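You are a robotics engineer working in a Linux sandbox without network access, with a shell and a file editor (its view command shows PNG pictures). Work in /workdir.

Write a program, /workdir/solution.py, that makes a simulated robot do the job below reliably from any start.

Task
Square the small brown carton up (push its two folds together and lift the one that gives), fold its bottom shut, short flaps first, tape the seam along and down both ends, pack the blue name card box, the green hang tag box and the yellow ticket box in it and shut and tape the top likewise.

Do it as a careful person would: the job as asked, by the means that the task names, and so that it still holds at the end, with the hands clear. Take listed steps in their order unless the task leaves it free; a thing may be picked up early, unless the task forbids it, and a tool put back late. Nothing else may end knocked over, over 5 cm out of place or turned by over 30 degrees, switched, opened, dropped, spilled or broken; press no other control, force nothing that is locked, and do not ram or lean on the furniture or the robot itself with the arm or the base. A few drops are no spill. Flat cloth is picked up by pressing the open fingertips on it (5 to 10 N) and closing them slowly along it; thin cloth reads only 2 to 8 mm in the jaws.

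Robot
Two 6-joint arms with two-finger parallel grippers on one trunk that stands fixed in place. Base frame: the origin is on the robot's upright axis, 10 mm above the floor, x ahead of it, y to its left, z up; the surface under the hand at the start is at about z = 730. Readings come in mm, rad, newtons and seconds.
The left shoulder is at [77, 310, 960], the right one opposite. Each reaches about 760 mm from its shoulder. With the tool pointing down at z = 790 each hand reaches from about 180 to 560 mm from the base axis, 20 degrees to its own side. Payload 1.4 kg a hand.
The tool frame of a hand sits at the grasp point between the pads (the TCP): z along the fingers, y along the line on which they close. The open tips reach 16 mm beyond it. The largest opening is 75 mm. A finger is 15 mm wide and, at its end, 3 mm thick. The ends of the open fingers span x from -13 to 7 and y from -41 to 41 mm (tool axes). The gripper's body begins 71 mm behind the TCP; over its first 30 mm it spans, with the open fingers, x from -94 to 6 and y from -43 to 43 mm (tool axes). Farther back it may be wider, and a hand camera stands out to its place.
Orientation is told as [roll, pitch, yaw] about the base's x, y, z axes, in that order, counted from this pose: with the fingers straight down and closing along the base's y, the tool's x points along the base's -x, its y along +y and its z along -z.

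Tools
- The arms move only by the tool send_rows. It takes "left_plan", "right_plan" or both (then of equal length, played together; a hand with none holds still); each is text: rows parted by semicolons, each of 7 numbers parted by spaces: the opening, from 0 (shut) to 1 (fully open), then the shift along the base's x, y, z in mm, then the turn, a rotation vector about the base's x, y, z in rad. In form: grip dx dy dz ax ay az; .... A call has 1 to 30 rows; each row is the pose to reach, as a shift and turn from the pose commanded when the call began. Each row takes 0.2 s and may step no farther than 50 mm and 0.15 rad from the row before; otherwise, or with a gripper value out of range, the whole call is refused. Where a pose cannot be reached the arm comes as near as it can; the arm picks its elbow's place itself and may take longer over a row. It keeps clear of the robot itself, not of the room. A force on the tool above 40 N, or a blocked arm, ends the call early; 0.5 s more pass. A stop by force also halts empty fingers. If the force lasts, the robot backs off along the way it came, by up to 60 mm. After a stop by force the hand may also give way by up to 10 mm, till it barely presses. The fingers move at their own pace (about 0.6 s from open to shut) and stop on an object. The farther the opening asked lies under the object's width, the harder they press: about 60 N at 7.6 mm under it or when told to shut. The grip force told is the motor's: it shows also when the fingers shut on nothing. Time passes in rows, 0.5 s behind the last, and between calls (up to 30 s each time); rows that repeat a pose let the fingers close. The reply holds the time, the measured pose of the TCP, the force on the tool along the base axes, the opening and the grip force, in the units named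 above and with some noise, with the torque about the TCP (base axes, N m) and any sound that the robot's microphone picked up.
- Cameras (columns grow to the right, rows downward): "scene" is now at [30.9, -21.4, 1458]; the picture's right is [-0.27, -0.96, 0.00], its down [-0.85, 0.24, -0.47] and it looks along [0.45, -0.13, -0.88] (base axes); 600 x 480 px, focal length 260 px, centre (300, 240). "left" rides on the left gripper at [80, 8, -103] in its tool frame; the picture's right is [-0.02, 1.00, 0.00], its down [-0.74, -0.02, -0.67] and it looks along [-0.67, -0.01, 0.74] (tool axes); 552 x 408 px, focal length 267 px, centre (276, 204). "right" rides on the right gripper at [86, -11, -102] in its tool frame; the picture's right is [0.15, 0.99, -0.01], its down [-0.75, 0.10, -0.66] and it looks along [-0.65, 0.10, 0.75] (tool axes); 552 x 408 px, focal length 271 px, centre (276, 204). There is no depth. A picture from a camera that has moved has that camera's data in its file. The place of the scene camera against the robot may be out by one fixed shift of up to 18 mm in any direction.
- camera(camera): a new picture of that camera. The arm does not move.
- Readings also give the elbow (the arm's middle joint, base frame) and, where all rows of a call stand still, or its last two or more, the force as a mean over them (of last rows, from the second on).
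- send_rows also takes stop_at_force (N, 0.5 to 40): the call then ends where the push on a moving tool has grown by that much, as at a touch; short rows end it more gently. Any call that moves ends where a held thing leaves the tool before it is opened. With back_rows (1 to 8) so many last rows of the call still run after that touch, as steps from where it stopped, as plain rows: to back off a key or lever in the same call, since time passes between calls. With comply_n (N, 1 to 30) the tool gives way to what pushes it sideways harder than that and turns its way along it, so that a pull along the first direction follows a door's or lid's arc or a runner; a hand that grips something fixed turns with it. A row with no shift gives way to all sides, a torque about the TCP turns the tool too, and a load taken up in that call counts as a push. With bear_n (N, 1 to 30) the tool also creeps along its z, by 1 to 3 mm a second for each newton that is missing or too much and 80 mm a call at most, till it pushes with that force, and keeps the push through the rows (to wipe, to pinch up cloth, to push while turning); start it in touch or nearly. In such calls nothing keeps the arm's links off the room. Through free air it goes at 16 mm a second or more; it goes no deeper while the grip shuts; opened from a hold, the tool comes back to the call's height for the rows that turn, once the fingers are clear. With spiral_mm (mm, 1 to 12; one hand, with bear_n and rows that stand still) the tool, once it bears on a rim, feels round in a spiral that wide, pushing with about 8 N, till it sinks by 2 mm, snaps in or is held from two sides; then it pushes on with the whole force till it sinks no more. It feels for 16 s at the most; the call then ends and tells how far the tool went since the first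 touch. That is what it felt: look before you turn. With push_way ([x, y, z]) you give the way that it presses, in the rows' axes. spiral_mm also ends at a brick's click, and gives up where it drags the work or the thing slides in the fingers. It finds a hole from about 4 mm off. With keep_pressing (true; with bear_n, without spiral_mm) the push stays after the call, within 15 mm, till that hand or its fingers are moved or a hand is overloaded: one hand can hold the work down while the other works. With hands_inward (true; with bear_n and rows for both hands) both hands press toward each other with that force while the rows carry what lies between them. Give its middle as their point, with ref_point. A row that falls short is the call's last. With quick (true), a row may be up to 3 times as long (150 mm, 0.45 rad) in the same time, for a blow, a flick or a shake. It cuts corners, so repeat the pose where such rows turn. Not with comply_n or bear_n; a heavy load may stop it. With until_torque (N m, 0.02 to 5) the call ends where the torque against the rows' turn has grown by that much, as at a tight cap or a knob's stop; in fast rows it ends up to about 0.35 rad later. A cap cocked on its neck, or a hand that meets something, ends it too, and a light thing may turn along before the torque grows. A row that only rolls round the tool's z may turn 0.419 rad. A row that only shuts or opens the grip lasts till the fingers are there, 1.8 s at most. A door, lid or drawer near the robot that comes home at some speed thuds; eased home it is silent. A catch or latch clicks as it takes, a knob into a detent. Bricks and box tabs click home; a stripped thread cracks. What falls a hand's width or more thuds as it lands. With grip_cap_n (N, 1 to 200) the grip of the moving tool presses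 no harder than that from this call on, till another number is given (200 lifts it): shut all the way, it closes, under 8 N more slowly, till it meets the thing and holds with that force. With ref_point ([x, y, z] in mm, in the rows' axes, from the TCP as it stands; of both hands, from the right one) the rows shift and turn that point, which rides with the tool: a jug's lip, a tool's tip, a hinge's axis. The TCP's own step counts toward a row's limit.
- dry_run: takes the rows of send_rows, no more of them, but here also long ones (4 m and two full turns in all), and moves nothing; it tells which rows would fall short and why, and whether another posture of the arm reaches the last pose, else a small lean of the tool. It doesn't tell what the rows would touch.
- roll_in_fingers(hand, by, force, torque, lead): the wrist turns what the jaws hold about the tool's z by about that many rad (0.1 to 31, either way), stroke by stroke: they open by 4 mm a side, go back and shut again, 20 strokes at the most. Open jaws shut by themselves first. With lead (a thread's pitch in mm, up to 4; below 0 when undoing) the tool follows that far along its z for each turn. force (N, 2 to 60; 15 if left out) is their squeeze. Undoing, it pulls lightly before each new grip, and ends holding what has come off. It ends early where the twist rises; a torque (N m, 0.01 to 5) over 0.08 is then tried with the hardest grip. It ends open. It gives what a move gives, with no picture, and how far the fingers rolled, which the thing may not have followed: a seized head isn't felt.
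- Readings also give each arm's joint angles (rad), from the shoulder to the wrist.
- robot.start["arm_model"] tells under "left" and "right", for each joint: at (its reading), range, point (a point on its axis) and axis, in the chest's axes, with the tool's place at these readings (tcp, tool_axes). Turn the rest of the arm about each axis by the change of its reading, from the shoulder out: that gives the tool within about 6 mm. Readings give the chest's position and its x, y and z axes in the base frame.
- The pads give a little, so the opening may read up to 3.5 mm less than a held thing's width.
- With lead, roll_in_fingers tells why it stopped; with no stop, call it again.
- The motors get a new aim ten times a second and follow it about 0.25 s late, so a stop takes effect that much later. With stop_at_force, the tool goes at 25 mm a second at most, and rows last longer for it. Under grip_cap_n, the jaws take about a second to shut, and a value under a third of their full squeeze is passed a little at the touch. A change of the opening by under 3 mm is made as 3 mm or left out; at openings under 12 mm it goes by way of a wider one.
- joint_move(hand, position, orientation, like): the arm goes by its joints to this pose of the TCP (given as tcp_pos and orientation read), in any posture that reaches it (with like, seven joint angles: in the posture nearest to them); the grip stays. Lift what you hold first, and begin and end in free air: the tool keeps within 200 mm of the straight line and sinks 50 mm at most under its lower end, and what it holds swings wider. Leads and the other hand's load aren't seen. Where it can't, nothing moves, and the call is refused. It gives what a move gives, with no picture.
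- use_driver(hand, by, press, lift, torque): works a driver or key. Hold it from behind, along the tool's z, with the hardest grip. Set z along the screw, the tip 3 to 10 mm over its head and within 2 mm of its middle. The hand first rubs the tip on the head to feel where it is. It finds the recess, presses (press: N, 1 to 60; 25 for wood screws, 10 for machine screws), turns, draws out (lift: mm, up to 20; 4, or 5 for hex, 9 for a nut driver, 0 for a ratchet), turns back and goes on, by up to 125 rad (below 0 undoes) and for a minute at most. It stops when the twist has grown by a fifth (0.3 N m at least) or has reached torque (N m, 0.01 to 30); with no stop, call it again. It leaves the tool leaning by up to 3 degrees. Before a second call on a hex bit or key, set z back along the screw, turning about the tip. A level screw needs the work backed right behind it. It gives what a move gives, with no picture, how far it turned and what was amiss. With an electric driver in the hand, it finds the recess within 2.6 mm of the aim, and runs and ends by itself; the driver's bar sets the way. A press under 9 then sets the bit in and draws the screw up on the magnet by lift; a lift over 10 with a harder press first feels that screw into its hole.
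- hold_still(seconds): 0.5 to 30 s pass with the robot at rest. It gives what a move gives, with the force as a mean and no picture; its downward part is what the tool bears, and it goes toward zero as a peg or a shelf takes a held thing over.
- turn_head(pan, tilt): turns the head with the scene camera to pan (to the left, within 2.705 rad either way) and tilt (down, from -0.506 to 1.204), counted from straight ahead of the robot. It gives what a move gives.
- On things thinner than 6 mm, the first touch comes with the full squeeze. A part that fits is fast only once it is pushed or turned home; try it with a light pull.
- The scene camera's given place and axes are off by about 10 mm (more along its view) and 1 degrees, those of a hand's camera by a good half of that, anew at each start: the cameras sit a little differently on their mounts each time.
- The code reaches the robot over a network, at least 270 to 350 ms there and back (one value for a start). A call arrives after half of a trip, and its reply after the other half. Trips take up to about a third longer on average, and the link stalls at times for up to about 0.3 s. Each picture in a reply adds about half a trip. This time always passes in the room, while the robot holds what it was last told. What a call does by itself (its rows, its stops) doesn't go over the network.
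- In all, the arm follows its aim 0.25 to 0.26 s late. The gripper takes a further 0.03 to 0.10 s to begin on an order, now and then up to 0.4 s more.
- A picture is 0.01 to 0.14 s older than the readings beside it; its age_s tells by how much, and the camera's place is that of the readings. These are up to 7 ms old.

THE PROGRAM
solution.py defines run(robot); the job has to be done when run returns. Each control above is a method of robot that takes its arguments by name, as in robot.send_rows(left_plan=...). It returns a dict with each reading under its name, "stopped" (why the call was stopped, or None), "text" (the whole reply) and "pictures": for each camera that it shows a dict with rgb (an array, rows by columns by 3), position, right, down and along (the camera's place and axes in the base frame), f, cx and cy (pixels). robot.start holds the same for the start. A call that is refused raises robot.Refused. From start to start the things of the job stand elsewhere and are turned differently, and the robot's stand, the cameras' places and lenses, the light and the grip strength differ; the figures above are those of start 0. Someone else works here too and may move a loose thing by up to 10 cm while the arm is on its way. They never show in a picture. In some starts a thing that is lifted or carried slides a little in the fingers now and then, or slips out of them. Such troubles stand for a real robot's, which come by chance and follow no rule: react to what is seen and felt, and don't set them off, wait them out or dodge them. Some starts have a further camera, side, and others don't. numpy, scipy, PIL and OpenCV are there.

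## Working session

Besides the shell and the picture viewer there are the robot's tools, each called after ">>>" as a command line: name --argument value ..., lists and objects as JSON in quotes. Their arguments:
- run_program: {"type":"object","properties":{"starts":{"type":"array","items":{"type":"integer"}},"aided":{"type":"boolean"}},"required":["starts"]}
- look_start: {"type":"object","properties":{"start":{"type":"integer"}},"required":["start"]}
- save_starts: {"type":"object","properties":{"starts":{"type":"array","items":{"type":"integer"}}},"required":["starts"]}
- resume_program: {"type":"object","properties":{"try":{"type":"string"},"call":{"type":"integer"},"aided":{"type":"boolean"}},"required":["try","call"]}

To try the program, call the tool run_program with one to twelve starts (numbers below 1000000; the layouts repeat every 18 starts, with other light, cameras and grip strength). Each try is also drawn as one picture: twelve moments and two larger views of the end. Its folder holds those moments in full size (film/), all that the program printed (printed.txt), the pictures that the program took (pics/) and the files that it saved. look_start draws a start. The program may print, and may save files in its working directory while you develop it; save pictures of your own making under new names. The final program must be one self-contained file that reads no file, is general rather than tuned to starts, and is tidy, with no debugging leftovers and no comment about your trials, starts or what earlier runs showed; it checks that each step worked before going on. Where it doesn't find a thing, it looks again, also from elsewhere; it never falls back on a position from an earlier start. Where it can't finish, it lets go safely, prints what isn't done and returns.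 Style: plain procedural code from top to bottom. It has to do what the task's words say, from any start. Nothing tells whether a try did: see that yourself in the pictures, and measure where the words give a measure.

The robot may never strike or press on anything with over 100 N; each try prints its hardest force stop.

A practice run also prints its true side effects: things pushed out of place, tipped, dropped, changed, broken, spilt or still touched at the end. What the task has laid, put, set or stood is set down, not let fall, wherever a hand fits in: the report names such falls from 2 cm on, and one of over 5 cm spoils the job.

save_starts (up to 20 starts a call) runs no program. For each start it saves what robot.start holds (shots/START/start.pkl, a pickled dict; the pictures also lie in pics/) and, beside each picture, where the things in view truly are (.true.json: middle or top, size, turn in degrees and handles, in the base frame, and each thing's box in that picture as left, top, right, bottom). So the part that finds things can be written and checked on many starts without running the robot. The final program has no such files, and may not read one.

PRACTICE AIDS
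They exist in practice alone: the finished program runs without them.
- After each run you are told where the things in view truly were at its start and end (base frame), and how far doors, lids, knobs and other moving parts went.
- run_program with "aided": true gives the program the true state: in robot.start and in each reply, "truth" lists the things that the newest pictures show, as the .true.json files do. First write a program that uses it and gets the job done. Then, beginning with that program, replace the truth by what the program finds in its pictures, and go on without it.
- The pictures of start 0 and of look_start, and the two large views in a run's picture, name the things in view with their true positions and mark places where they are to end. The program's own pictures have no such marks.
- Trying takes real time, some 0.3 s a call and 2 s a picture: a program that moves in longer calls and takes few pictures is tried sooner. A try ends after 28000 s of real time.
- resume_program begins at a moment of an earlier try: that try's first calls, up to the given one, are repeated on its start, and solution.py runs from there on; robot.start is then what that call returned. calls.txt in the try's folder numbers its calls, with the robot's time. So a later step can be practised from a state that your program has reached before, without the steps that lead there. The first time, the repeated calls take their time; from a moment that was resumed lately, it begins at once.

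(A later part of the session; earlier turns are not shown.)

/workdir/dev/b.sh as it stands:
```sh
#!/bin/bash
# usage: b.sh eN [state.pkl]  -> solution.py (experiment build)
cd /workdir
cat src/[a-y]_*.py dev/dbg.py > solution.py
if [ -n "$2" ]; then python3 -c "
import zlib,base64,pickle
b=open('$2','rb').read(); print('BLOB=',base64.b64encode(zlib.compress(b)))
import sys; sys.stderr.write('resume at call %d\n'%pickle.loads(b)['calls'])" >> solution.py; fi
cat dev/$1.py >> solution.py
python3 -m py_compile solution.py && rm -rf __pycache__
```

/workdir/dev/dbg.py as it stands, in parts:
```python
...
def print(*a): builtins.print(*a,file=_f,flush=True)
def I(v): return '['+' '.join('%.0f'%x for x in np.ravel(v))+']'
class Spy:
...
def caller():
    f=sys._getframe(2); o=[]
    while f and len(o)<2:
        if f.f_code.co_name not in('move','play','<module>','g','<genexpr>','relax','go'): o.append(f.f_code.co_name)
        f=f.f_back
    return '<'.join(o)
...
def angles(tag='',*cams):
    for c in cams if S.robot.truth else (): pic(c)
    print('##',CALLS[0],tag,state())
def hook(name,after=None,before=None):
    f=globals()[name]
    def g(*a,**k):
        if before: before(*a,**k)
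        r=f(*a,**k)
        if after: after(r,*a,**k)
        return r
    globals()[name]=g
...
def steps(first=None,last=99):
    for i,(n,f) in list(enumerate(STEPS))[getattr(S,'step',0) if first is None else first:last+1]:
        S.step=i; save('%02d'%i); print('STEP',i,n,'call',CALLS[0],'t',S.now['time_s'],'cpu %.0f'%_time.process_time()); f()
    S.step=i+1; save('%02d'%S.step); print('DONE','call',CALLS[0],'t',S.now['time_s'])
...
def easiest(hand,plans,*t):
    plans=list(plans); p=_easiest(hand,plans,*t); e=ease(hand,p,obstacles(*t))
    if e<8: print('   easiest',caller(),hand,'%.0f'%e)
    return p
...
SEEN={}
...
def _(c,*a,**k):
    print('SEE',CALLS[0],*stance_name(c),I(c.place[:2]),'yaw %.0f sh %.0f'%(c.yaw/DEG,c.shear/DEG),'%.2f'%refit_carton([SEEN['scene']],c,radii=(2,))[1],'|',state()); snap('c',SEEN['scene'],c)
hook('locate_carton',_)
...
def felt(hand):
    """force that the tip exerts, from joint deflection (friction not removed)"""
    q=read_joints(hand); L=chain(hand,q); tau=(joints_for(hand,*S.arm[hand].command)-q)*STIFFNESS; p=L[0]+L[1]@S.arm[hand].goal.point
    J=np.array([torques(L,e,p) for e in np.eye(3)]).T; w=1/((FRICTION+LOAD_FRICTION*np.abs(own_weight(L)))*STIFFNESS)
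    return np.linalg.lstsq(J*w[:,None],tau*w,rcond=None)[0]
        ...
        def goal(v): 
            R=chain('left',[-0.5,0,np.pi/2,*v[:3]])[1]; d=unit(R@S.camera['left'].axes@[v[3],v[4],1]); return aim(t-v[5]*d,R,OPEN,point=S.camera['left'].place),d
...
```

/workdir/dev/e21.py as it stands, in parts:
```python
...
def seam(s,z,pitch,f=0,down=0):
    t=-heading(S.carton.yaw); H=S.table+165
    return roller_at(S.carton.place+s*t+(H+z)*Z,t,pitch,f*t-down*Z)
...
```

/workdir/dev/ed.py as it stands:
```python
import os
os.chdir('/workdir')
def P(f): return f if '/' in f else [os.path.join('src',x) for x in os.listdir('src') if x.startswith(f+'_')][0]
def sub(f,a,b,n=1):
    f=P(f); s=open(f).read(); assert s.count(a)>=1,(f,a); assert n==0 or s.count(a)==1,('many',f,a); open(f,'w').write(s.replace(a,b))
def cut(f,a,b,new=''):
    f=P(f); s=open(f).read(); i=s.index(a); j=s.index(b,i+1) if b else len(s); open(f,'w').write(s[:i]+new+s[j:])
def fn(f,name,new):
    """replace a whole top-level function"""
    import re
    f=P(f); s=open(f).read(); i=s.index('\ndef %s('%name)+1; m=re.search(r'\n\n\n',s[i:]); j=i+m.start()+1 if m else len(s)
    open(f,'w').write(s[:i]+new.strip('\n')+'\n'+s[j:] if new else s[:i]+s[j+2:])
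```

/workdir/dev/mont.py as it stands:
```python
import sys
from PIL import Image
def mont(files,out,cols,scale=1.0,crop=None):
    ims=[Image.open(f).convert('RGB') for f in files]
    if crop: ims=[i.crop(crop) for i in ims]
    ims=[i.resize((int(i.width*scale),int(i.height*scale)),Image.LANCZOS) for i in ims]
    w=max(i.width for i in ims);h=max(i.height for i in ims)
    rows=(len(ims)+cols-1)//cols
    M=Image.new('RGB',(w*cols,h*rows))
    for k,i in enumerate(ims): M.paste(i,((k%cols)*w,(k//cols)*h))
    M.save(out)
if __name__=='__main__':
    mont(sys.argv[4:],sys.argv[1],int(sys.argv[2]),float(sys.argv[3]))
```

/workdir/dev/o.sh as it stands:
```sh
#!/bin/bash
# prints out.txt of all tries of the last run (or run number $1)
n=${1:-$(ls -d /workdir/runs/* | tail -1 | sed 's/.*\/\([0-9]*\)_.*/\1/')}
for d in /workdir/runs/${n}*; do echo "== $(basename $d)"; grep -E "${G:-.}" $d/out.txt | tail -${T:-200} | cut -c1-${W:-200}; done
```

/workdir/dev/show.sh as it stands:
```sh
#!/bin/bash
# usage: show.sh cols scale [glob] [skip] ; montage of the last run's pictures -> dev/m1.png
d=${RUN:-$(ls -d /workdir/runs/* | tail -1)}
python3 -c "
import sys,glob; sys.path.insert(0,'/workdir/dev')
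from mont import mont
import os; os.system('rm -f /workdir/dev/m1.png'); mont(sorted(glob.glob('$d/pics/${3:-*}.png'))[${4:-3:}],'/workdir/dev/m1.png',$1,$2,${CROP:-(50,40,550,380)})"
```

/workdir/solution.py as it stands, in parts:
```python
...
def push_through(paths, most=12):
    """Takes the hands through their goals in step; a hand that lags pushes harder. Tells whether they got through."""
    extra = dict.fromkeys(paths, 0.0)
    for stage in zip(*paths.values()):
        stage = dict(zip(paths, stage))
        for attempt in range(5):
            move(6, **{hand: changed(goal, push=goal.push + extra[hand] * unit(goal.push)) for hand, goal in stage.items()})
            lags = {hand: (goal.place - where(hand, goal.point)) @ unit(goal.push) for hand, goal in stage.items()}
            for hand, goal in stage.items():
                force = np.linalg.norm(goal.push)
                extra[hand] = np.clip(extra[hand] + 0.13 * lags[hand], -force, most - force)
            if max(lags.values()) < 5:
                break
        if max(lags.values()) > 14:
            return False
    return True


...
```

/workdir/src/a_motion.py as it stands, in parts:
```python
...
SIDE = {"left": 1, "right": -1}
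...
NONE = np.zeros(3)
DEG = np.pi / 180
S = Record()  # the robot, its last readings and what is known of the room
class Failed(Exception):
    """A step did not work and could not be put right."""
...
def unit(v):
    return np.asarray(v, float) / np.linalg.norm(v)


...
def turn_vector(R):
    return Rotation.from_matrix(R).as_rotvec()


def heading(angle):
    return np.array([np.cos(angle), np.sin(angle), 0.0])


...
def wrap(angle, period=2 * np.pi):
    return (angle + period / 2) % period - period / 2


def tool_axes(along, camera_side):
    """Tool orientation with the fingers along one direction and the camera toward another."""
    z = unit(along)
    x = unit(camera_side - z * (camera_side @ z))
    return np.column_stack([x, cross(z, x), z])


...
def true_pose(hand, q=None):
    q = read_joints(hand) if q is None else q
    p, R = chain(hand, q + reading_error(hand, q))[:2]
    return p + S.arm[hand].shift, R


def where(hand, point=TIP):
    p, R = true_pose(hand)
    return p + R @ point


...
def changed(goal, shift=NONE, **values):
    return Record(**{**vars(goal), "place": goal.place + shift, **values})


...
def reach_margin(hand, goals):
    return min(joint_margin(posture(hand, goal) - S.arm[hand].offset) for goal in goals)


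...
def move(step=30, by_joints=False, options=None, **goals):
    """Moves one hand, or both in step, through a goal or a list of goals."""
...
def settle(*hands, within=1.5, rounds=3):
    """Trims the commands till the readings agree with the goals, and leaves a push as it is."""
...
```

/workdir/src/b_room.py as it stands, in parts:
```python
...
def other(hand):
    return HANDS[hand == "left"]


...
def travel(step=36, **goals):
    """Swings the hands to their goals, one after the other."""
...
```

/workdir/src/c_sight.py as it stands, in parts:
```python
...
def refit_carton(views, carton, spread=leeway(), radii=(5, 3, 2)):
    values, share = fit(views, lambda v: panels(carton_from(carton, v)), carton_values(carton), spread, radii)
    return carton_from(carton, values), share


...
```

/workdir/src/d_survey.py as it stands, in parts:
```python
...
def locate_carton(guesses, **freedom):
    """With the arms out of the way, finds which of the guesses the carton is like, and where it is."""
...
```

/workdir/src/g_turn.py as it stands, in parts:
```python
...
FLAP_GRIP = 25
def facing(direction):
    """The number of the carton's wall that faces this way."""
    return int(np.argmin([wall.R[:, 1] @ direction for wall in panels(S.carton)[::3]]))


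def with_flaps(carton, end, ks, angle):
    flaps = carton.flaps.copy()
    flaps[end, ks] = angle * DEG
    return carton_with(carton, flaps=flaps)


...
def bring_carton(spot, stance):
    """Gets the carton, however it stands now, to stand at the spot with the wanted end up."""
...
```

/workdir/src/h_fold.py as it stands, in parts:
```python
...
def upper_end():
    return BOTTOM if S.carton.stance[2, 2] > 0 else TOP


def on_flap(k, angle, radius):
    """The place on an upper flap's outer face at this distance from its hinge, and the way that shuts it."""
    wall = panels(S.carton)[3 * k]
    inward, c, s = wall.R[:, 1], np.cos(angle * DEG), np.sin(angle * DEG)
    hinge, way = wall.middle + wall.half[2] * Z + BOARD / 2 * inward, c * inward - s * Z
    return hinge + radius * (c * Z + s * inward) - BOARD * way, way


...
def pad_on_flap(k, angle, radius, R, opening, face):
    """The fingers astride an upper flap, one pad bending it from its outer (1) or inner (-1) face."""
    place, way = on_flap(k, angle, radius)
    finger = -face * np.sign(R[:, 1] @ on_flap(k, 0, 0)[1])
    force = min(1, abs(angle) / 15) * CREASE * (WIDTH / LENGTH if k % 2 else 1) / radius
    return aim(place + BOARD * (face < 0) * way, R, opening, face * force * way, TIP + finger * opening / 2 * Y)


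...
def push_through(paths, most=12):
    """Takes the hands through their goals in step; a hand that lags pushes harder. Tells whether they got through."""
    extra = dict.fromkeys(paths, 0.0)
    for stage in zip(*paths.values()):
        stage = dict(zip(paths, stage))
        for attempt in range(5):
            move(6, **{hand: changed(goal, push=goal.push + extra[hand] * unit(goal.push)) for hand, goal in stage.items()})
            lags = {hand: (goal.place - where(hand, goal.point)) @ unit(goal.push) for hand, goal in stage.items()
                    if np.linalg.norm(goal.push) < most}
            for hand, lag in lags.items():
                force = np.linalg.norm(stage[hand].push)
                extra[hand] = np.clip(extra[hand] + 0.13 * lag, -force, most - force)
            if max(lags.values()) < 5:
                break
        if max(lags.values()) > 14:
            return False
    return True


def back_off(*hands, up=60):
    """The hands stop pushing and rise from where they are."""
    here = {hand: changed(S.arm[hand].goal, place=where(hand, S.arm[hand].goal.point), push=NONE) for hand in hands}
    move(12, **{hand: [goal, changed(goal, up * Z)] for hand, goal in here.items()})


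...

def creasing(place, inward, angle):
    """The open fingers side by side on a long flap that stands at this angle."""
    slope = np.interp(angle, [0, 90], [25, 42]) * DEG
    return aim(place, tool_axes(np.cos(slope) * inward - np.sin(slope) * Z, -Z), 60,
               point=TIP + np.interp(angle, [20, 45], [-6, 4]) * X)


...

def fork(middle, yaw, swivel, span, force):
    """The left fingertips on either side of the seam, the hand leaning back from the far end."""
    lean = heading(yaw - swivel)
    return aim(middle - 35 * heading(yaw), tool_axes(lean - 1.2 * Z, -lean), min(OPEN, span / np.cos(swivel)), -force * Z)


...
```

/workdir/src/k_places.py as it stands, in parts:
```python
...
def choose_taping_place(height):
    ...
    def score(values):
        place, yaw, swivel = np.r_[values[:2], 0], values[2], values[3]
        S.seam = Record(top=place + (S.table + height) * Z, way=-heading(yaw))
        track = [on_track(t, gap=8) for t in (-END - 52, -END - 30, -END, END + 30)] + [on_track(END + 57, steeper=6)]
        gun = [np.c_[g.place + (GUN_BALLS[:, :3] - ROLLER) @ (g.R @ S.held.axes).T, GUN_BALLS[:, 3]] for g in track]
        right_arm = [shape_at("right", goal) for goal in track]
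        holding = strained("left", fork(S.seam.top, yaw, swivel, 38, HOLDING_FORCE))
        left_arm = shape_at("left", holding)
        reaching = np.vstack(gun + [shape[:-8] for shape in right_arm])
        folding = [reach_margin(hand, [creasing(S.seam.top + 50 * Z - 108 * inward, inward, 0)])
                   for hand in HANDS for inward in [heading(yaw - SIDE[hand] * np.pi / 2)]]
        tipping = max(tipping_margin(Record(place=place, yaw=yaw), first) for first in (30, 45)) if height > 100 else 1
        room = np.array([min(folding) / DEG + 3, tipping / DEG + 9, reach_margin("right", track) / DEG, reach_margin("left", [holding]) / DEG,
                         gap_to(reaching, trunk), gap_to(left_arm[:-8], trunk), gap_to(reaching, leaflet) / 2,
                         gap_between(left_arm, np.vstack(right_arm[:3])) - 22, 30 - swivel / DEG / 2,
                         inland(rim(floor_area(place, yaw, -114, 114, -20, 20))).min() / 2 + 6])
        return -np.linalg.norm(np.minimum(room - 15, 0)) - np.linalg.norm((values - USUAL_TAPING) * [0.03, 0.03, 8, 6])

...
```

```bash
cd /workdir && cat > /tmp/e.py <<'EOF'
exec(open('/workdir/dev/ed.py').read())
sub('h','''            lags = {hand: (goal.place - where(hand, goal.point)) @ unit(goal.push) for hand, goal in stage.items()
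                    if np.linalg.norm(goal.push) < most}
''','''            lags = {hand: (goal.place - where(hand, goal.point)) @ unit(goal.push) for hand, goal in stage.items()}
''')
cut('h','def creasing(','def fork(','''def creasing(k, slant):
    """The left fingers pinch a long flap and bend it halfway; then they open, right themselves and press it shut.

    They press downward from the start, or the carton would tip."""
    inward, ahead, path = on_flap(k, 0, 0)[1], heading(wrap(S.carton.yaw, np.pi)), []
    for angle, lean, opening, down, aside in ((0, 0, 0, 0, 0), (0, 0, 0, 10, 1), (14, 15, 0, 12, 3), (28, 29, 0, 12, 3),
                                              (41, 42, 0, 11, 3), (52, 34, 12, 8.5, 3), (62, 20, 24, 8.5, 2),
                                              (72, 5, 36, 8.5, 1.2), (80, -5, 36, 8.5, 0.7), (87, -10, 36, 8.5, 0.3)):
        out = np.cos(lean * DEG) * Z + np.sin(lean * DEG) * inward
        R = tool_axes(np.sin(slant * DEG) * ahead - np.cos(slant * DEG) * out, -ahead)
        path.append(changed(pad_on_flap(k, angle, 47, R, opening, 1), push=aside * inward - down * Z))
    return [changed(path[0], 50 * Z, opening=40), *path]


def crease_long_flap(k):
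    over, grip, *path = easiest("left", (creasing(k, slant) for slant in (30, 38, 45)), "carton")
    travel(left=over)
    settle("left", within=3)
    move(10, left=changed(grip, opening=40))
    settle("left", within=2)
    move(options=dict(grip_cap_n=FLAP_GRIP), left=[grip] * 6)
    if move(10, left=path[:4]) and push_through({"left": path[4:]}, most=15):
        move(15, left=[changed(goal, R=path[-2].R, opening=36, point=path[-1].point, push=NONE) for goal in path[:2:-1]])
    move(left=changed(S.arm["left"].goal, opening=40, push=NONE))
    back_off("left", up=50)


def crease_long_flaps():
    """Folds the long flaps shut, one after the other. They spring back about halfway."""
    for attempt in range(6):
        end = upper_end()
        standing = [k for k in (facing(-Y), facing(Y)) if S.carton.flaps[end, k] < 36 * DEG]
        if attempt == 0:
            bring_carton(S.taping[end], S.carton.stance)
            continue
        if not standing:
            return
        crease_long_flap(standing[0])
        locate_carton([with_flaps(S.carton, end, standing[0], angle) for angle in (49, 24, 0)], shear=0.03,
                      flaps=0.06 * np.outer(np.arange(2) == end, [1, 0, 1, 0]))
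    raise Failed("the long flaps do not fold")


''')
sub('k','''        folding = [reach_margin(hand, [creasing(S.seam.top + 50 * Z - 108 * inward, inward, 0)])
                   for hand in HANDS for inward in [heading(yaw - SIDE[hand] * np.pi / 2)]]
''','')
sub('k','min(folding) / DEG + 3, ','')
sub('dev/dbg.py',"'%.2f'%refit_carton([SEEN['scene']],c,radii=(2,))[1],","'%.2f'%refit_carton([SEEN['scene']],c,radii=(2,))[1],I(c.flaps[upper_end()]/DEG) if 'flaps' in k else '',")
EOF
python3 /tmp/e.py && cat > dev/e38.py <<'EOF'
def main(robot):
    def _(r,paths,**k):
        if 'crease_long_flap' in caller() or 'push_through' in caller(): angles(' '.join(I(where(h,S.arm[h].goal.point)-S.arm[h].goal.place)+I(felt(h)) for h in paths)+' w%.1f'%S.now['left_width'],'scene')
    hook('play',_); steps(6,6)
EOF
dev/b.sh e38 runs/068_start39/state_06.pkl
```

```text
resume at call 148
```

>>> resume_program --try "068_start39" --call 148 --aided true

```text
start 39: the program ran to its end; ended at 670 s after 185 calls; force stops 0; side effects: none; picture: runs/071_start39/film.png
truly, at the start (base frame, mm): small brown carton middle [438.0, -60.0, 740.0], turned 18.0 degrees; blue name card box middle [524.0, 152.0, 756.0], turned 93.0 degrees; small brown carton inside top [450.0, -98.0, 812.0], turned 18.0 degrees; green hang tag box middle [353.0, 124.0, 756.0], turned 104.0 degrees; yellow ticket box middle [678.0, 163.0, 756.0], turned -123.0 degrees; small brown carton left top flap middle [376.0, 1.0, 747.0], turned to 0.0 degrees (shut 90.0, open 0.0); small brown carton front top flap middle [413.0, 17.0, 740.0], turned to 0.0 degrees (shut 90.0, open 0.0); small brown carton left wall middle [400.0, -73.0, 747.0], turned to 2.0 degrees (shut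 90.0, open 0.0); small brown carton back top flap middle [546.0, 60.0, 749.0], turned to 0.0 degrees (shut 90.0, open 0.0); small brown carton left bottom flap middle [424.0, -146.0, 747.0], turned to 0.0 degrees (shut 90.0, open 0.0); small brown carton front bottom flap middle [463.0, -138.0, 740.0], turned to 0.0 degrees (shut 90.0, open 0.0); small brown carton back wall middle [571.0, -17.0, 749.0], turned to 178.0 degrees (shut 90.0, open 0.0); small brown carton back bottom flap middle [596.0, -95.0, 749.0], turned to 0.0 degrees (shut 90.0, open 0.0)
truly, at the end (base frame, mm): small brown carton middle [475.0, 170.0, 855.0], turned -16.0 degrees; blue name card box middle [548.0, 344.0, 756.0], turned 163.0 degrees; green hang tag box middle [376.0, 362.0, 756.0], turned -148.0 degrees; yellow ticket box middle [678.0, 163.0, 756.0], turned -123.0 degrees; small brown carton left wall middle [391.0, 270.0, 855.0], turned to 87.2 degrees (shut 90.0, open 0.0); small brown carton left bottom flap middle [425.0, 258.0, 897.0], turned to 89.1 degrees (shut 90.0, open 0.0); small brown carton back bottom flap middle [515.0, 281.0, 925.0], turned to 46.6 degrees (shut 90.0, open 0.0); small brown carton left top flap middle [391.0, 270.0, 778.0], turned to 0.4 degrees (shut 90.0, open 0.0); small brown carton back wall middle [522.0, 306.0, 855.0], turned to 92.8 degrees (shut 90.0, open 0.0); small brown carton front bottom flap middle [480.0, 186.0, 932.0], turned to 27.6 degrees (shut 90.0, open 0.0); small brown carton back top flap middle [522.0, 307.0, 774.0], turned to -1.2 degrees (shut 90.0, open 0.0); small brown carton right bottom flap middle [572.0, 218.0, 897.0], turned to 89.5 degrees (shut 90.0, open 0.0); red tape gun middle [580.0, -467.0, 767.0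], turned -24.0 degrees
truly, parts that move: small brown carton left top flap turns from 90 (shut) to 0 (open) degrees: 0 at the start, 0 to 0.4 on the way, 0.4 at the end; small brown carton front top flap turns from 90 (shut) to 0 (open) degrees: 0 at the start, -3.5 to 3.7 on the way, 1.8 at the end; small brown carton left wall turns from 90 (shut) to 0 (open) degrees: 2 at the start, 2 to 89.4 on the way, 87.2 at the end; small brown carton back top flap turns from 90 (shut) to 0 (open) degrees: 0 at the start, -1.2 to 4.9 on the way, -1.2 at the end; small brown carton left bottom flap turns from 90 (shut) to 0 (open) degrees: 0 at the start, 0 to 93.6 on the way, 89.1 at the end; small brown carton front bottom flap turns from 90 (shut) to 0 (open) degrees: 0 at the start, -0.8 to 54.9 on the way, 27.6 at the end; small brown carton back wall turns from 90 (shut) to 0 (open) degrees: 178 at the start, 90.6 to 178 on the way, 92.8 at the end; small brown carton back bottom flap turns from 90 (shut) to 0 (open) degrees: 0 at the start, -1.5 to 85.9 on the way, 46.6 at the end
```

```bash
cd /workdir && dev/o.sh
```

```text
== 071_start39
STEP 6 folding the long bottom flaps call 148 t 387.4 cpu 0
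CARRY_CARTON 148
SEE 158 BOTTOM_UP [438 11] yaw -6 sh 84 0.53  | 
## 160 [0 -2 -3][0 -0 0] w40.0 lb=89 rb=88 sh=87
## 162 [2 -1 -1][1 -0 -1] w40.0 lb=89 rb=88 sh=87
## 164 [-1 2 -0][1 -1 -0] w40.0 lb=89 sh=87
## 166 [-1 1 -0][1 -1 -1] w40.0 lb=89 sh=87
## 168 [-1 -0 -1][0 0 0] w2.9 lb=89 sh=87
## 171 [-5 6 -11][-2 6 -6] w2.9 fb=42 ft=-4 lb=89 rb=88 sh=88
## 173 [-12 17 -23][2 0 -9] w12.3 C[431 -12 855] y-7 t90 bt=2 fb=31 lb=89 sh=87
## 175 [-11 11 -15][1 -0 -5] w24.4 C[431 -11 855] y-7 t90 bt=2 fb=26 lb=89 sh=87
## 177 [-8 5 -7][0 1 -1] w36.5 C[432 -12 855] y-6 t90 fb=18 lb=89 sh=87
## 179 [-4 1 -2][-1 1 1] w36.4 C[434 -12 855] y-6 t90 fb=16 lb=89 sh=87
## 181 [-3 -1 3][-1 1 -0] w36.7 C[434 -12 855] y-6 t90 fb=16 lb=89 sh=87
## 182 pushed True [-3 -1 3][-1 1 -0] C[434 -12 855] y-6 t90 fb=16 lb=89 sh=87
## 184 [0 1 -2][-1 0 1] w36.4 C[433 -18 855] y-6 t90 fb=18 lb=89 sh=87
## 186 [1 1 -0][-1 0 1] w40.4 C[433 -18 855] y-6 t90 fb=18 lb=89 sh=87
## 188 [2 -0 2][0 0 -1] w40.4 C[433 -18 855] y-6 t90 fb=18 lb=89 rb=88 sh=87
SEE 190 BOTTOM_UP [438 53] yaw -7 sh 82 0.58 [15 88 1 88] | C[433 -18 855] y-6 t90 sh=87
## 192 [1 -5 -1][1 -0 -1] w40.4 C[433 -18 855] y-6 t90 fb=18 lb=89 rb=88 sh=87
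## 194 [1 -4 -1][1 -0 -2] w40.4 C[433 -18 855] y-6 t90 fb=18 lb=89 rb=88 sh=87
## 196 [-1 0 -3][1 0 -1] w40.4 C[433 -18 855] y-6 t90 fb=18 lb=89 rb=88 sh=87
## 198 [-0 2 2][0 0 -0] w40.4 C[433 -18 855] y-6 t90 fb=18 lb=89 rb=88 sh=87
## 200 [-2 5 23][3 -2 -6] w40.4 C[433 -24 855] y-6 t89 fb=26 lb=89 rb=88 sh=87
## 202 [4 -1 19][3 -2 -9] w40.4 fb=30 lb=89 rb=88 sh=87
## 204 [-3 3 -22][0 -0 -3] w40.4 C[438 -42 855] y-6 t90 fb=18 lb=89 rb=88 sh=87
## 206 [-4 3 -18][-1 0 1] w40.4 C[438 -42 855] y-6 t90 fb=18 lb=89 rb=88 sh=87
## 208 [-5 -2 -14][-0 1 1] w2.9 fb=10 lb=89 rb=88 sh=87
## 210 [-8 12 -18][1 1 -8] w3.0 C[440 2 855] y-6 t90 fb=40 ft=2 lb=89 rb=88 sh=87
## 212 [-14 18 -30][2 0 -8] w12.3 C[438 33 855] y-8 t90 fb=30 lb=89 sh=87
## 214 [-14 11 -22][1 -0 -5] w24.4 C[439 34 855] y-7 t90 fb=21 lb=89 sh=87
## 216 [-6 4 -14][-0 1 -0] w36.4 C[441 32 855] y-7 t90 fb=18 lb=89 rb=88 sh=87
## 218 [-1 1 -10][-1 1 2] w36.3 C[440 32 855] y-7 t90 fb=18 lb=89 rb=88 sh=87
## 220 [0 -0 -7][-1 1 2] w36.4 C[441 32 855] y-7 t90 fb=18 lb=89 sh=87
## 221 pushed True [0 -0 -7][-1 1 2] C[441 32 855] y-7 t90 fb=18 lb=89 sh=87
## 223 [-2 4 -11][-1 0 2] w36.4 C[438 26 855] y-7 t90 fb=18 lb=89 rb=88 sh=87
## 225 [-1 2 -10][-1 0 1] w40.4 C[438 25 855] y-7 t90 fb=18 lb=89 rb=88 sh=87
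## 227 [1 -0 -8][-1 0 1] w40.4 C[438 25 855] y-7 t90 fb=18 lb=89 rb=88 sh=87
SEE 229 BOTTOM_UP [446 95] yaw -8 sh 84 0.66 [17 88 1 88] | C[438 25 855] y-7 t90 lb=89 sh=87
## 231 [-2 -2 2][2 -1 -2] w40.4 C[438 25 855] y-7 t90 fb=18 lb=89 rb=88 sh=87
## 233 [-0 -2 1][2 -0 -2] w40.4 C[438 25 855] y-7 t90 fb=18 lb=89 rb=88 sh=87
## 235 [1 -3 2][1 0 -2] w40.3 C[438 26 855] y-7 t90 fb=20 lb=89 rb=88 sh=87
## 237 [0 -2 1][1 1 -2] w40.3 C[437 27 855] y-8 t90 fb=20 lb=89 rb=88 sh=87
## 239 [1 -2 0][0 1 -2] w40.3 C[437 28 855] y-8 t90 fb=20 lb=89 rb=88 sh=87
## 241 [-0 3 -4][0 0 -1] w0.0 C[438 28 855] y-8 t90 fb=20 lb=89 rb=88 sh=87
## 243 [-28 28 -42][2 0 -4] w0.0 C[430 85 855] y-16 t90 fb=55 lb=89 sh=87
## 245 [-18 20 -31][1 1 -7] w11.4 C[441 94 855] y-13 t90 fb=47 lb=89 sh=88
## 247 [-15 13 -21][0 1 -2] w23.4 C[448 105 858] y-13 t91 bt=4 fb=35 lb=89 sh=89
## 249 [-7 6 -10][-0 1 0] w36.4 C[456 112 861] y-11 t92 bt=2 fb=27 lb=89 rb=88 sh=89
## 251 [-2 2 -5][-1 1 2] w36.4 C[452 111 858] y-11 t91 bt=2 fb=27 lb=89 rb=88 sh=87
## 253 [-1 -0 -3][-1 1 2] w36.4 C[453 110 856] y-11 t90 bt=2 fb=27 lb=89 rb=88 sh=87
## 254 pushed True [-1 -0 -3][-1 1 2] C[453 110 856] y-11 t90 bt=2 fb=27 lb=89 rb=88 sh=87
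## 256 [1 4 -5][-1 1 1] w36.4 C[452 109 855] y-11 t90 bt=2 fb=27 lb=89 rb=88 sh=87
## 258 [1 4 -5][-1 0 1] w40.4 C[452 109 855] y-11 t90 bt=2 fb=27 lb=89 rb=88 sh=87
## 260 [-0 3 -4][-0 0 1] w40.4 C[452 109 855] y-11 t90 bt=2 fb=27 lb=89 rb=88 sh=87
SEE 262 BOTTOM_UP [466 176] yaw -11 sh 86 0.71 [26 88 0 88] | C[452 109 855] y-11 t90 bt=2 fb=27 lb=89 rb=88 sh=87
## 264 [4 0 2][1 -1 -1] w40.4 C[452 109 855] y-11 t90 bt=2 fb=27 lb=89 rb=88 sh=87
## 266 [2 -2 -2][0 -0 1] w40.4 C[452 109 855] y-11 t90 bt=2 fb=27 lb=89 rb=88 sh=87
## 268 [-1 0 -3][-0 0 1] w40.4 C[452 109 855] y-11 t90 bt=2 fb=27 lb=89 rb=88 sh=87
## 270 [-5 2 -0][2 -1 -3] w40.4 C[452 109 855] y-11 t90 bt=2 fb=27 lb=89 rb=88 sh=87
## 272 [-2 1 -1][1 -1 -2] w40.4 C[452 109 855] y-11 t90 bt=2 fb=27 lb=89 rb=88 sh=87
## 274 [-2 1 -1][0 -0 -1] w40.4 C[452 109 855] y-11 t90 bt=2 fb=27 lb=89 rb=88 sh=87
## 276 [0 -0 -2][-0 -0 0] w40.4 C[452 109 855] y-11 t90 bt=2 fb=27 lb=89 rb=88 sh=87
## 278 [-0 -2 -2][-0 0 0] w0.0 C[452 109 855] y-11 t90 bt=2 fb=27 lb=89 rb=88 sh=87
## 280 [-22 16 -38][1 3 -0] w0.0 C[462 150 857] y-13 t91 fb=53 lb=89 rb=87 sh=88
## 282 [-17 10 -27][1 3 -3] w11.6 C[469 161 855] y-14 t90 fb=49 lb=89 sh=89
## 284 [-14 6 -18][0 1 -2] w23.4 C[475 174 857] y-14 t91 fb=37 lb=89 sh=89
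## 286 [-10 2 -10][1 1 -2] w36.4 C[474 187 858] y-17 t91 fb=28 lb=89 sh=87
## 288 [-6 -0 -6][-0 1 1] w36.3 C[474 187 858] y-17 t91 fb=28 lb=89 sh=87
## 290 [-4 -1 -3][-0 1 2] w36.4 C[476 187 858] y-17 t91 fb=28 lb=89 sh=88
## 291 pushed True [-4 -1 -3][-0 1 2] C[476 187 858] y-17 t91 fb=28 lb=89 sh=88
## 293 [1 -1 0][-2 1 2] w36.4 C[476 184 855] y-16 t90 fb=28 lb=89 rb=87 sh=88
## 295 [1 -1 3][-1 0 1] w40.4 C[476 184 855] y-16 t90 fb=28 lb=89 rb=87 sh=88
## 297 [0 -2 -2][-2 1 3] w40.4 C[476 184 855] y-16 t90 fb=28 lb=89 rb=87 sh=88
SEE 299 BOTTOM_UP [495 249] yaw -16 sh 87 0.57 [52 88 1 88] | C[476 184 855] y-16 t90 fb=28 lb=89 rb=87 sh=88
## 301 [1 -1 -2][0 -0 -0] w40.4 C[476 184 855] y-16 t90 fb=28 lb=89 rb=87 sh=88
## 303 [-2 -2 -2][1 -0 -0] w40.4 C[476 184 855] y-16 t90 fb=28 lb=89 rb=87 sh=88
## 305 [-1 -0 -2][-0 0 1] w40.4 C[476 184 855] y-16 t90 fb=28 lb=89 rb=87 sh=88
## 307 [-0 -0 -1][-1 0 2] w40.4 C[476 184 855] y-16 t90 fb=28 lb=89 rb=87 sh=88
## 309 [2 -1 3][-0 0 1] w2.9 C[476 183 855] y-15 t90 fb=28 lb=89 rb=87 sh=87
## 311 [-0 -10 -4][-0 -1 -10] w2.9 C[475 178 855] y-15 t90 fb=28 ft=3 lb=89 sh=87
## 313 [1 -2 -1][1 -2 -12] w12.5 C[475 178 855] y-15 t90 bb=45 fb=28 ft=3 lb=89 rb=88 sh=87
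## 315 [1 2 3][1 -2 -11] w24.1 C[475 176 855] y-15 t90 bb=49 fb=28 ft=4 lb=89 rb=89 sh=87
## 317 [1 3 1][1 -2 -11] w36.1 C[475 176 855] y-15 t90 bb=64 fb=28 ft=4 lb=89 rb=89 sh=87
## 319 [-0 4 -3][-1 -1 -7] w36.0 C[475 176 855] y-15 t90 bb=80 fb=28 ft=4 lb=89 sh=87
## 321 [0 4 -1][-1 -1 -6] w36.0 C[475 176 855] y-15 t90 bb=86 fb=28 ft=4 lb=89 sh=87
## 322 pushed True [0 4 -1][-1 -1 -6] C[475 176 855] y-15 t90 bb=86 fb=28 ft=4 lb=89 sh=87
## 324 [2 -2 2][-1 0 1] w36.0 C[475 170 855] y-16 t90 bb=47 fb=28 ft=2 lb=89 rb=90 sh=87
## 326 [2 -2 2][-0 0 0] w40.0 C[475 170 855] y-16 t90 bb=47 fb=28 ft=2 lb=89 rb=90 sh=87
## 328 [2 -0 3][-1 0 1] w40.0 C[475 170 855] y-16 t90 bb=47 fb=28 ft=2 lb=89 rb=90 sh=87
SEE 330 BOTTOM_UP [495 236] yaw -18 sh 86 0.58 [52 88 44 88] | C[475 170 855] y-16 t90 bb=47 fb=28 lb=89 rb=90 sh=87
FAILED 330 Failed('the long flaps do not fold') crease_long_flaps:1674<steps:2164<main:2253<run:2174
## 333 crash  C[475 170 855] y-16 t90 bb=47 fb=28 lb=89 rb=90 sh=87
```

```bash
cd /workdir && cat > /tmp/e.py <<'EOF'
exec(open('/workdir/dev/ed.py').read())
cut('h','    for angle, lean, opening, down, aside in','        out = np','''    for angle, lean, opening, down, aside in ((0, 0, 0, 0, 0), (0, 0, 0, 9, 1), (15, 15, 0, 12, 3), (30, 30, 0, 14, 4),
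                                              (44, 44, 0, 15, 4.5), (50, 44, 12, 15, 4.5), (62, 36, 15, 13, 3),
                                              (72, 15, 26, 11, 1.5), (80, 0, 36, 9.5, 0.7), (87, -10, 36, 9, 0.3)):
''')
EOF
python3 /tmp/e.py && cat > dev/e38.py <<'EOF'
def main(robot):
    def log():
        h='left'; g=S.arm[h].goal; angles(I(where(h,g.point)-g.place)+I(turn_vector(true_pose(h)[1]@g.R.T)/DEG)+I(felt(h))+' w%.1f'%S.now['left_width'],'scene','right')
    bring_carton(S.taping[upper_end()], S.carton.stance)
    for k in (facing(-Y),facing(Y)):
        over, grip, *path = easiest("left", (creasing(k, slant) for slant in (30, 38, 45)), "carton"); print('slant',np.arcsin(grip.R[0,2])/DEG)
        travel(left=over); settle("left", within=3); move(10, left=changed(grip, opening=40)); settle("left", within=2)
        move(options=dict(grip_cap_n=FLAP_GRIP), left=[grip] * 6); log()
        for g in path[:4]: move(10,left=g); log()
        for g in path[4:]: move(6,left=g); log()
        move(15, left=[changed(goal, R=path[-2].R, opening=36, point=path[-1].point, push=NONE) for goal in path[:2:-1]])
        back_off("left", up=50); log(); end=upper_end()
        locate_carton([with_flaps(S.carton, end, k, angle) for angle in (49, 24, 0)], shear=0.03,flaps=0.06 * np.outer(np.arange(2) == end, [1, 0, 1, 0]))
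EOF
dev/b.sh e38 runs/068_start39/state_06.pkl
```

```text
resume at call 148
```

>>> resume_program --try "068_start39" --call 148 --aided true

```text
start 39: the program ran to its end; ended at 536 s after 96 calls; force stops 0; side effects: none; picture: runs/072_start39/film.png
truly, at the start (base frame, mm): small brown carton middle [438.0, -60.0, 740.0], turned 18.0 degrees; blue name card box middle [524.0, 152.0, 756.0], turned 93.0 degrees; small brown carton inside top [450.0, -98.0, 812.0], turned 18.0 degrees; green hang tag box middle [353.0, 124.0, 756.0], turned 104.0 degrees; yellow ticket box middle [678.0, 163.0, 756.0], turned -123.0 degrees; small brown carton left top flap middle [376.0, 1.0, 747.0], turned to 0.0 degrees (shut 90.0, open 0.0); small brown carton front top flap middle [413.0, 17.0, 740.0], turned to 0.0 degrees (shut 90.0, open 0.0); small brown carton left wall middle [400.0, -73.0, 747.0], turned to 2.0 degrees (shut 90.0, open 0.0); small brown carton back top flap middle [546.0, 60.0, 749.0], turned to 0.0 degrees (shut 90.0, open 0.0); small brown carton left bottom flap middle [424.0, -146.0, 747.0], turned to 0.0 degrees (shut 90.0, open 0.0); small brown carton front bottom flap middle [463.0, -138.0, 740.0], turned to 0.0 degrees (shut 90.0, open 0.0); small brown carton back wall middle [571.0, -17.0, 749.0], turned to 178.0 degrees (shut 90.0, open 0.0); small brown carton back bottom flap middle [596.0, -95.0, 749.0], turned to 0.0 degrees (shut 90.0, open 0.0)
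truly, at the end (base frame, mm): small brown carton middle [391.0, -88.0, 855.0], turned -26.0 degrees; blue name card box middle [520.0, 265.0, 756.0], turned 177.0 degrees; green hang tag box middle [375.0, 276.0, 756.0], turned 177.0 degrees; yellow ticket box middle [678.0, 163.0, 756.0], turned -123.0 degrees; red tape gun middle [580.0, -467.0, 767.0], turned -24.0 degrees
truly, parts that move: small brown carton left top flap turns from 90 (shut) to 0 (open) degrees: 0 at the start, 0 to 0.3 on the way, 0.3 at the end; small brown carton front top flap turns from 90 (shut) to 0 (open) degrees: 0 at the start, -3.8 to 1.5 on the way, 1.3 at the end; small brown carton left wall turns from 90 (shut) to 0 (open) degrees: 2 at the start, 2 to 89.2 on the way, 87.2 at the end; small brown carton back top flap turns from 90 (shut) to 0 (open) degrees: 0 at the start, -3.2 to 5 on the way, 1.5 at the end; small brown carton left bottom flap turns from 90 (shut) to 0 (open) degrees: 0 at the start, 0 to 93.6 on the way, 88.9 at the end; small brown carton front bottom flap turns from 90 (shut) to 0 (open) degrees: 0 at the start, -0.8 to 90.3 on the way, 52.3 at the end; small brown carton back wall turns from 90 (shut) to 0 (open) degrees: 178 at the start, 90.8 to 178 on the way, 92.8 at the end; small brown carton back bottom flap turns from 90 (shut) to 0 (open) degrees: 0 at the start, -2 to 46.5 on the way, 20.6 at the end
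```

```bash
cd /workdir && dev/o.sh
```

```text
== 072_start39
CARRY_CARTON 148
NOTE 158 carry_carton<bring_carton ["left hand out of reach, approached as far as the arm can: row 1 (row 1: the arm can't take that pose from this posture; short by 0.0 mm and 0.07 rad)"]
RELAX 161 left travel<park
SEE 163 BOTTOM_UP [439 9] yaw -6 sh 85 0.55  | 
slant 37.71446197751795
## 170 [1 -0 1][-0 -0 0][-0 0 0] w2.9 lb=91 rb=91 sh=87
## 173 [-1 0 -2][-0 0 -0][0 1 -9] w2.9 lb=89 sh=87
## 176 [-3 6 -6][2 1 -0][2 1 -13] w2.9 bt=5 fb=14 ft=-3 lb=89 sh=87
## 179 [-3 8 -9][2 2 -0][1 3 -12] w3.0 C[434 -58 855] y-6 t90 bt=5 fb=30 ft=-4 lb=89 sh=88
## 182 [-3 7 -11][2 2 0][1 4 -13] w3.1 C[434 -57 855] y-6 t90 fb=45 ft=-4 lb=89 rb=88 sh=88
## 185 [-4 10 -19][3 3 1][-0 5 -11] w13.1 C[434 -57 855] y-6 t90 bb=-2 fb=63 ft=-4 lb=89 rb=88 sh=88
## 188 [-4 6 -10][0 3 1][4 -1 -17] w16.2 C[434 -56 855] y-7 t90 fb=65 ft=-3 lb=89 rb=88 sh=88
## 191 [-8 3 -4][-0 3 0][2 1 -12] w25.7 C[433 -54 855] y-6 t90 fb=71 lb=89 sh=87
## 194 [-7 0 -7][0 2 -1][0 2 -7] w35.9 C[433 -52 855] y-6 t90 bt=4 fb=90 lb=90 sh=87
## 197 [-6 -2 -1][-0 2 -1][1 1 -7] w35.8 bt=3 fb=90 lb=90 sh=87
## 201 [3 1 1][0 0 -0][-1 0 1] w35.8 fb=52 lb=89 rb=88 sh=89
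SEE 203 BOTTOM_UP [441 14] yaw -6 sh 86 0.62 [49 88 -0 88] | 
slant 37.77435446893264
## 211 [2 -1 3][-0 -0 0][-1 0 1] w2.9 fb=52 lb=89 rb=88 sh=87
## 214 [0 -2 1][-1 0 -0][-1 -1 -7] w2.9 fb=52 lb=89 rb=88 sh=87
## 217 [-1 -8 -0][-3 1 -1][-2 -2 -7] w2.9 bb=12 bt=-2 fb=52 lb=89 rb=88 sh=87
## 220 [-1 -11 -1][-3 1 -1][-1 -3 -11] w2.9 bb=27 bt=-3 fb=52 lb=89 sh=87
## 223 [-0 -13 -2][-3 1 -1][0 -3 -14] w3.0 bb=42 fb=52 lb=89 sh=87
## 226 [-2 -10 -7][-3 2 -1][-1 -4 -12] w12.3 bb=46 fb=57 lb=89 sh=87
## 229 [-2 -5 -2][-1 2 -1][2 -3 -14] w13.8 bb=45 fb=52 lb=89 sh=87
## 232 [-8 -5 -7][-1 3 -2][2 -1 -11] w26.0 bb=17 fb=52 lb=89 rb=88 sh=88
## 235 [-7 5 -2][1 2 -1][3 -2 -11] w36.1 C[409 -102 868] y-13 t95 bb=16 fb=52 lb=89 rb=88 sh=87
## 238 [-1 3 -1][1 1 -1][1 -1 -9] w36.0 C[374 -92 887] y-30 t105 bb=29 fb=52 lb=89 rb=88 sh=87
## 242 [1 -2 3][-1 -0 -1][-2 1 2] w36.0 C[391 -88 855] y-26 t90 bb=21 fb=52 lb=89 rb=88 sh=87
SEE 244 BOTTOM_UP [421 -25] yaw -27 sh 85 0.66 [60 88 23 88] | C[391 -88 855] y-26 t90
```

```bash
cd /workdir && ls runs/072_start39/pics | tail -40 | grep png | tr '\n' ' '
```

```text
253_right.png 255_scene.png 256_right.png 258_scene.png 259_right.png 261_scene.png 262_right.png 264_scene.png 265_right.png 267_scene.png 268_right.png 270_scene.png 271_right.png 273_scene.png 274_right.png 276_scene.png 277_right.png 280_scene.png 281_right.png 283_scene.png 
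```

```bash
cd /workdir && CROP="(170,150,390,330)" dev/show.sh 3 2 '2[67]*_scene' ':6'
```

```text
(no output)
```

View /workdir/dev/m1.png

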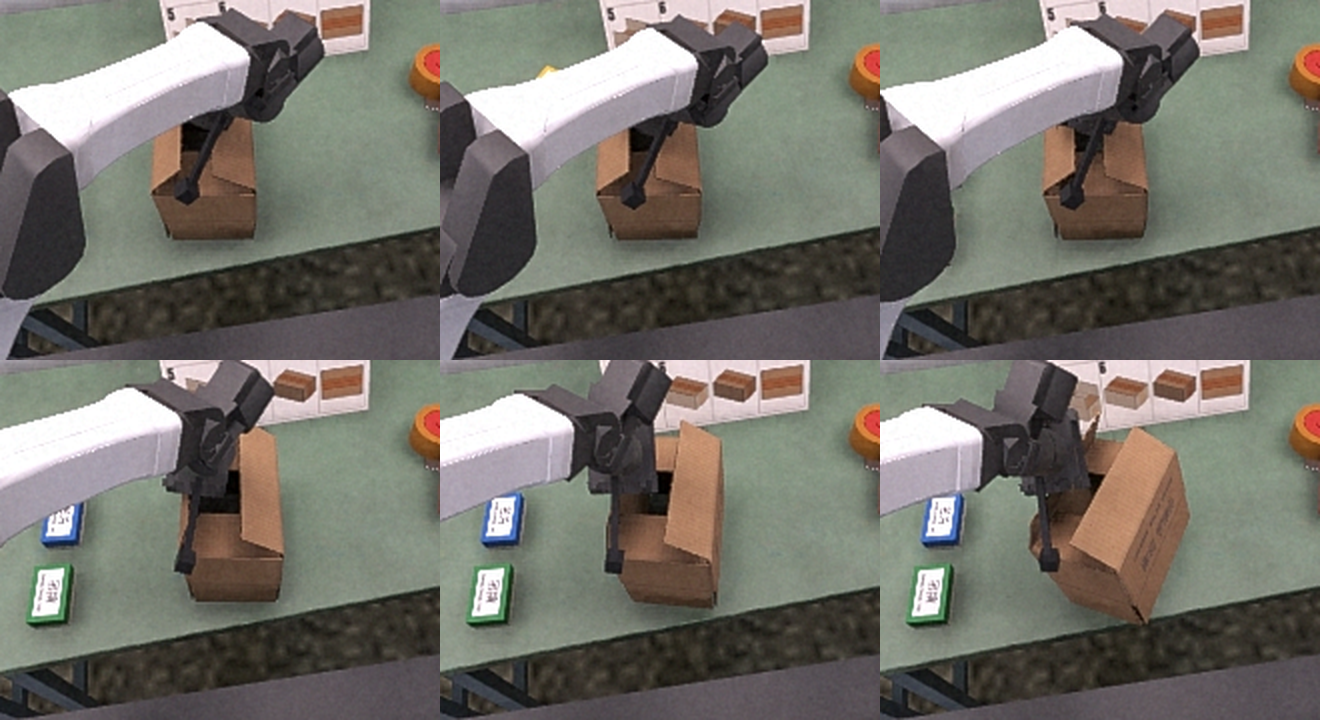

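```bash
cd /workdir && cat > /tmp/e.py <<'EOF'
exec(open('/workdir/dev/ed.py').read())
cut('h','    for angle, lean, opening, down, aside in','        out = np','''    for angle, lean, opening, down, aside in ((0, 0, 0, 0, 0), (0, 0, 0, 9, 1), (14, 15, 0, 11, 3), (28, 30, 0, 11, 4),
                                              (39, 41, 0, 11, 4.5), (45, 37, 13, 11, 5.2), (55, 20, 20, 9.5, 4.3),
                                              (64, 2, 30, 9, 3), (75, -12, 32, 9, 2), (87, -20, 30, 9, 0.5)):
''')
sub('dev/e38.py',"for g in path[4:]: move(6,left=g); log()","sh=where('left',path[3].point)-path[3].place\n        for g in path[4:]: move(6,left=changed(g,sh)); log()")
sub('dev/e38.py',",'scene','right')",",'scene')")
EOF
python3 /tmp/e.py && dev/b.sh e38 runs/068_start39/state_06.pkl
```

```text
resume at call 148
```

>>> resume_program --try "068_start39" --call 148 --aided true

```text
start 39: the program ran to its end; ended at 529 s after 76 calls; force stops 0; side effects: none; picture: runs/073_start39/film.png
truly, at the start (base frame, mm): small brown carton middle [438.0, -60.0, 740.0], turned 18.0 degrees; blue name card box middle [524.0, 152.0, 756.0], turned 93.0 degrees; small brown carton inside top [450.0, -98.0, 812.0], turned 18.0 degrees; green hang tag box middle [353.0, 124.0, 756.0], turned 104.0 degrees; yellow ticket box middle [678.0, 163.0, 756.0], turned -123.0 degrees; small brown carton left top flap middle [376.0, 1.0, 747.0], turned to 0.0 degrees (shut 90.0, open 0.0); small brown carton front top flap middle [413.0, 17.0, 740.0], turned to 0.0 degrees (shut 90.0, open 0.0); small brown carton left wall middle [400.0, -73.0, 747.0], turned to 2.0 degrees (shut 90.0, open 0.0); small brown carton back top flap middle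 [546.0, 60.0, 749.0], turned to 0.0 degrees (shut 90.0, open 0.0); small brown carton left bottom flap middle [424.0, -146.0, 747.0], turned to 0.0 degrees (shut 90.0, open 0.0); small brown carton front bottom flap middle [463.0, -138.0, 740.0], turned to 0.0 degrees (shut 90.0, open 0.0); small brown carton back wall middle [571.0, -17.0, 749.0], turned to 178.0 degrees (shut 90.0, open 0.0); small brown carton back bottom flap middle [596.0, -95.0, 749.0], turned to 0.0 degrees (shut 90.0, open 0.0)
truly, at the end (base frame, mm): blue name card box middle [520.0, 265.0, 756.0], turned 177.0 degrees; small brown carton inside top [447.0, -25.0, 895.0], turned -2.0 degrees; green hang tag box middle [375.0, 276.0, 756.0], turned 177.0 degrees; yellow ticket box middle [678.0, 163.0, 756.0], turned -123.0 degrees; red tape gun middle [580.0, -467.0, 767.0], turned -24.0 degrees
truly, parts that move: small brown carton left top flap turns from 90 (shut) to 0 (open) degrees: 0 at the start, 0 to 0.3 on the way, 0.3 at the end; small brown carton front top flap turns from 90 (shut) to 0 (open) degrees: 0 at the start, -3.8 to 1.5 on the way, 1.3 at the end; small brown carton left wall turns from 90 (shut) to 0 (open) degrees: 2 at the start, 2 to 91.2 on the way, 87.2 at the end; small brown carton back top flap turns from 90 (shut) to 0 (open) degrees: 0 at the start, -3 to 5.3 on the way, 1.7 at the end; small brown carton left bottom flap turns from 90 (shut) to 0 (open) degrees: 0 at the start, 0 to 93.6 on the way, 88.9 at the end; small brown carton front bottom flap turns from 90 (shut) to 0 (open) degrees: 0 at the start, -0.8 to 90.3 on the way, 48.4 at the end; small brown carton back wall turns from 90 (shut) to 0 (open) degrees: 178 at the start, 88.8 to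 178 on the way, 92.8 at the end; small brown carton back bottom flap turns from 90 (shut) to 0 (open) degrees: 0 at the start, -1.5 to 39 on the way, 15 at the end
```

```bash
cd /workdir && dev/o.sh
```

```text
== 073_start39
CARRY_CARTON 148
NOTE 158 carry_carton<bring_carton ["left hand out of reach, approached as far as the arm can: row 1 (row 1: the arm can't take that pose from this posture; short by 0.0 mm and 0.07 rad)"]
RELAX 161 left travel<park
SEE 163 BOTTOM_UP [438 11] yaw -6 sh 83 0.53  | 
slant 37.738956331072146
## 172 [0 -0 -1][0 0 -0][1 -0 -1] w2.9 lb=92 rb=93 sh=87
## 174 [-1 0 -3][0 1 -0][1 0 -9] w2.9 lb=92 rb=93 sh=87
## 176 [-2 6 -6][2 1 -0][2 1 -12] w2.9 bt=4 fb=14 ft=-3 lb=89 sh=87
## 178 [-2 9 -9][3 1 0][0 3 -8] w2.9 bt=5 fb=29 ft=-3 lb=89 sh=88
## 180 [-2 8 -10][2 2 0][0 4 -9] w3.0 C[434 -55 855] y-6 t90 fb=41 ft=-3 lb=89 rb=88 sh=89
## 182 [-0 8 -7][1 2 2][1 5 -10] w14.4 C[434 -51 855] y-6 t90 fb=60 ft=-4 lb=89 rb=88 sh=88
## 184 [-2 6 1][-0 2 1][3 2 -12] w21.2 C[434 -47 855] y-6 t90 fb=60 ft=-3 lb=89 sh=87
## 186 [-3 9 -5][1 2 1][-0 3 -6] w31.2 C[433 -42 855] y-6 t90 bt=4 fb=84 ft=-3 lb=90 sh=87
## 188 [-2 5 -0][0 1 -0][-1 2 -5] w33.1 C[433 -42 855] y-6 t90 bt=3 fb=90 ft=-2 lb=90 sh=87
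## 190 [-2 -1 9][-0 0 -1][1 0 -9] w29.8 C[432 -43 855] y-6 t90 bt=2 fb=90 lb=90 sh=87
## 193 [3 -1 1][0 -0 -0][0 0 -2] w35.8 fb=48 lb=89 rb=88 sh=87
SEE 195 BOTTOM_UP [442 16] yaw -5 sh 84 0.62 [46 88 -0 88] | 
slant 37.82289904693214
## 201 [1 -1 1][-0 -0 -0][-0 0 0] w3.0 fb=48 lb=89 rb=88 sh=87
## 203 [-1 -2 -2][-0 1 -1][-1 -1 -8] w3.0 fb=48 lb=89 rb=88 sh=87
## 205 [-2 -8 -2][-2 1 -1][-1 -2 -7] w3.0 bb=12 bt=-2 fb=48 lb=89 rb=88 sh=87
## 207 [-1 -11 -2][-3 1 -1][-1 -3 -8] w3.0 bb=27 bt=-3 fb=48 lb=89 sh=87
## 209 [-1 -13 -3][-2 1 -1][0 -3 -10] w3.0 bb=39 fb=48 lb=89 sh=87
## 211 [-9 -25 -23][-6 5 -1][-0 -3 -6] w13.4 bb=30 fb=48 lb=89 sh=88
## 213 [-10 -24 -16][-4 4 -3][2 -2 -8] w20.7 bb=17 fb=48 lb=89 rb=88 sh=91
## 215 [-10 -20 -10][-3 3 -3][1 -1 -7] w29.6 C[379 -125 868] y-26 t95 bb=14 fb=48 lb=89 rb=88 sh=87
## 217 [-5 -7 -1][-1 2 -2][2 -2 -9] w32.4 C[366 -110 885] y-33 t102 bb=18 fb=48 lb=89 rb=88 sh=87
## 219 [7 8 7][1 -1 1][1 -3 -11] w29.4 C[381 -97 894] y-30 t107 bb=20 fb=48 lb=89 rb=88 sh=87
## 222 [2 -1 2][-0 -0 -0][-2 1 3] w36.4 bb=15 bt=2 fb=48 lb=89 rb=88 sh=87
SEE 224 BOTTOM_UP [443 -27] yaw -3 sh 82 0.69 [48 88 14 88] | 
```

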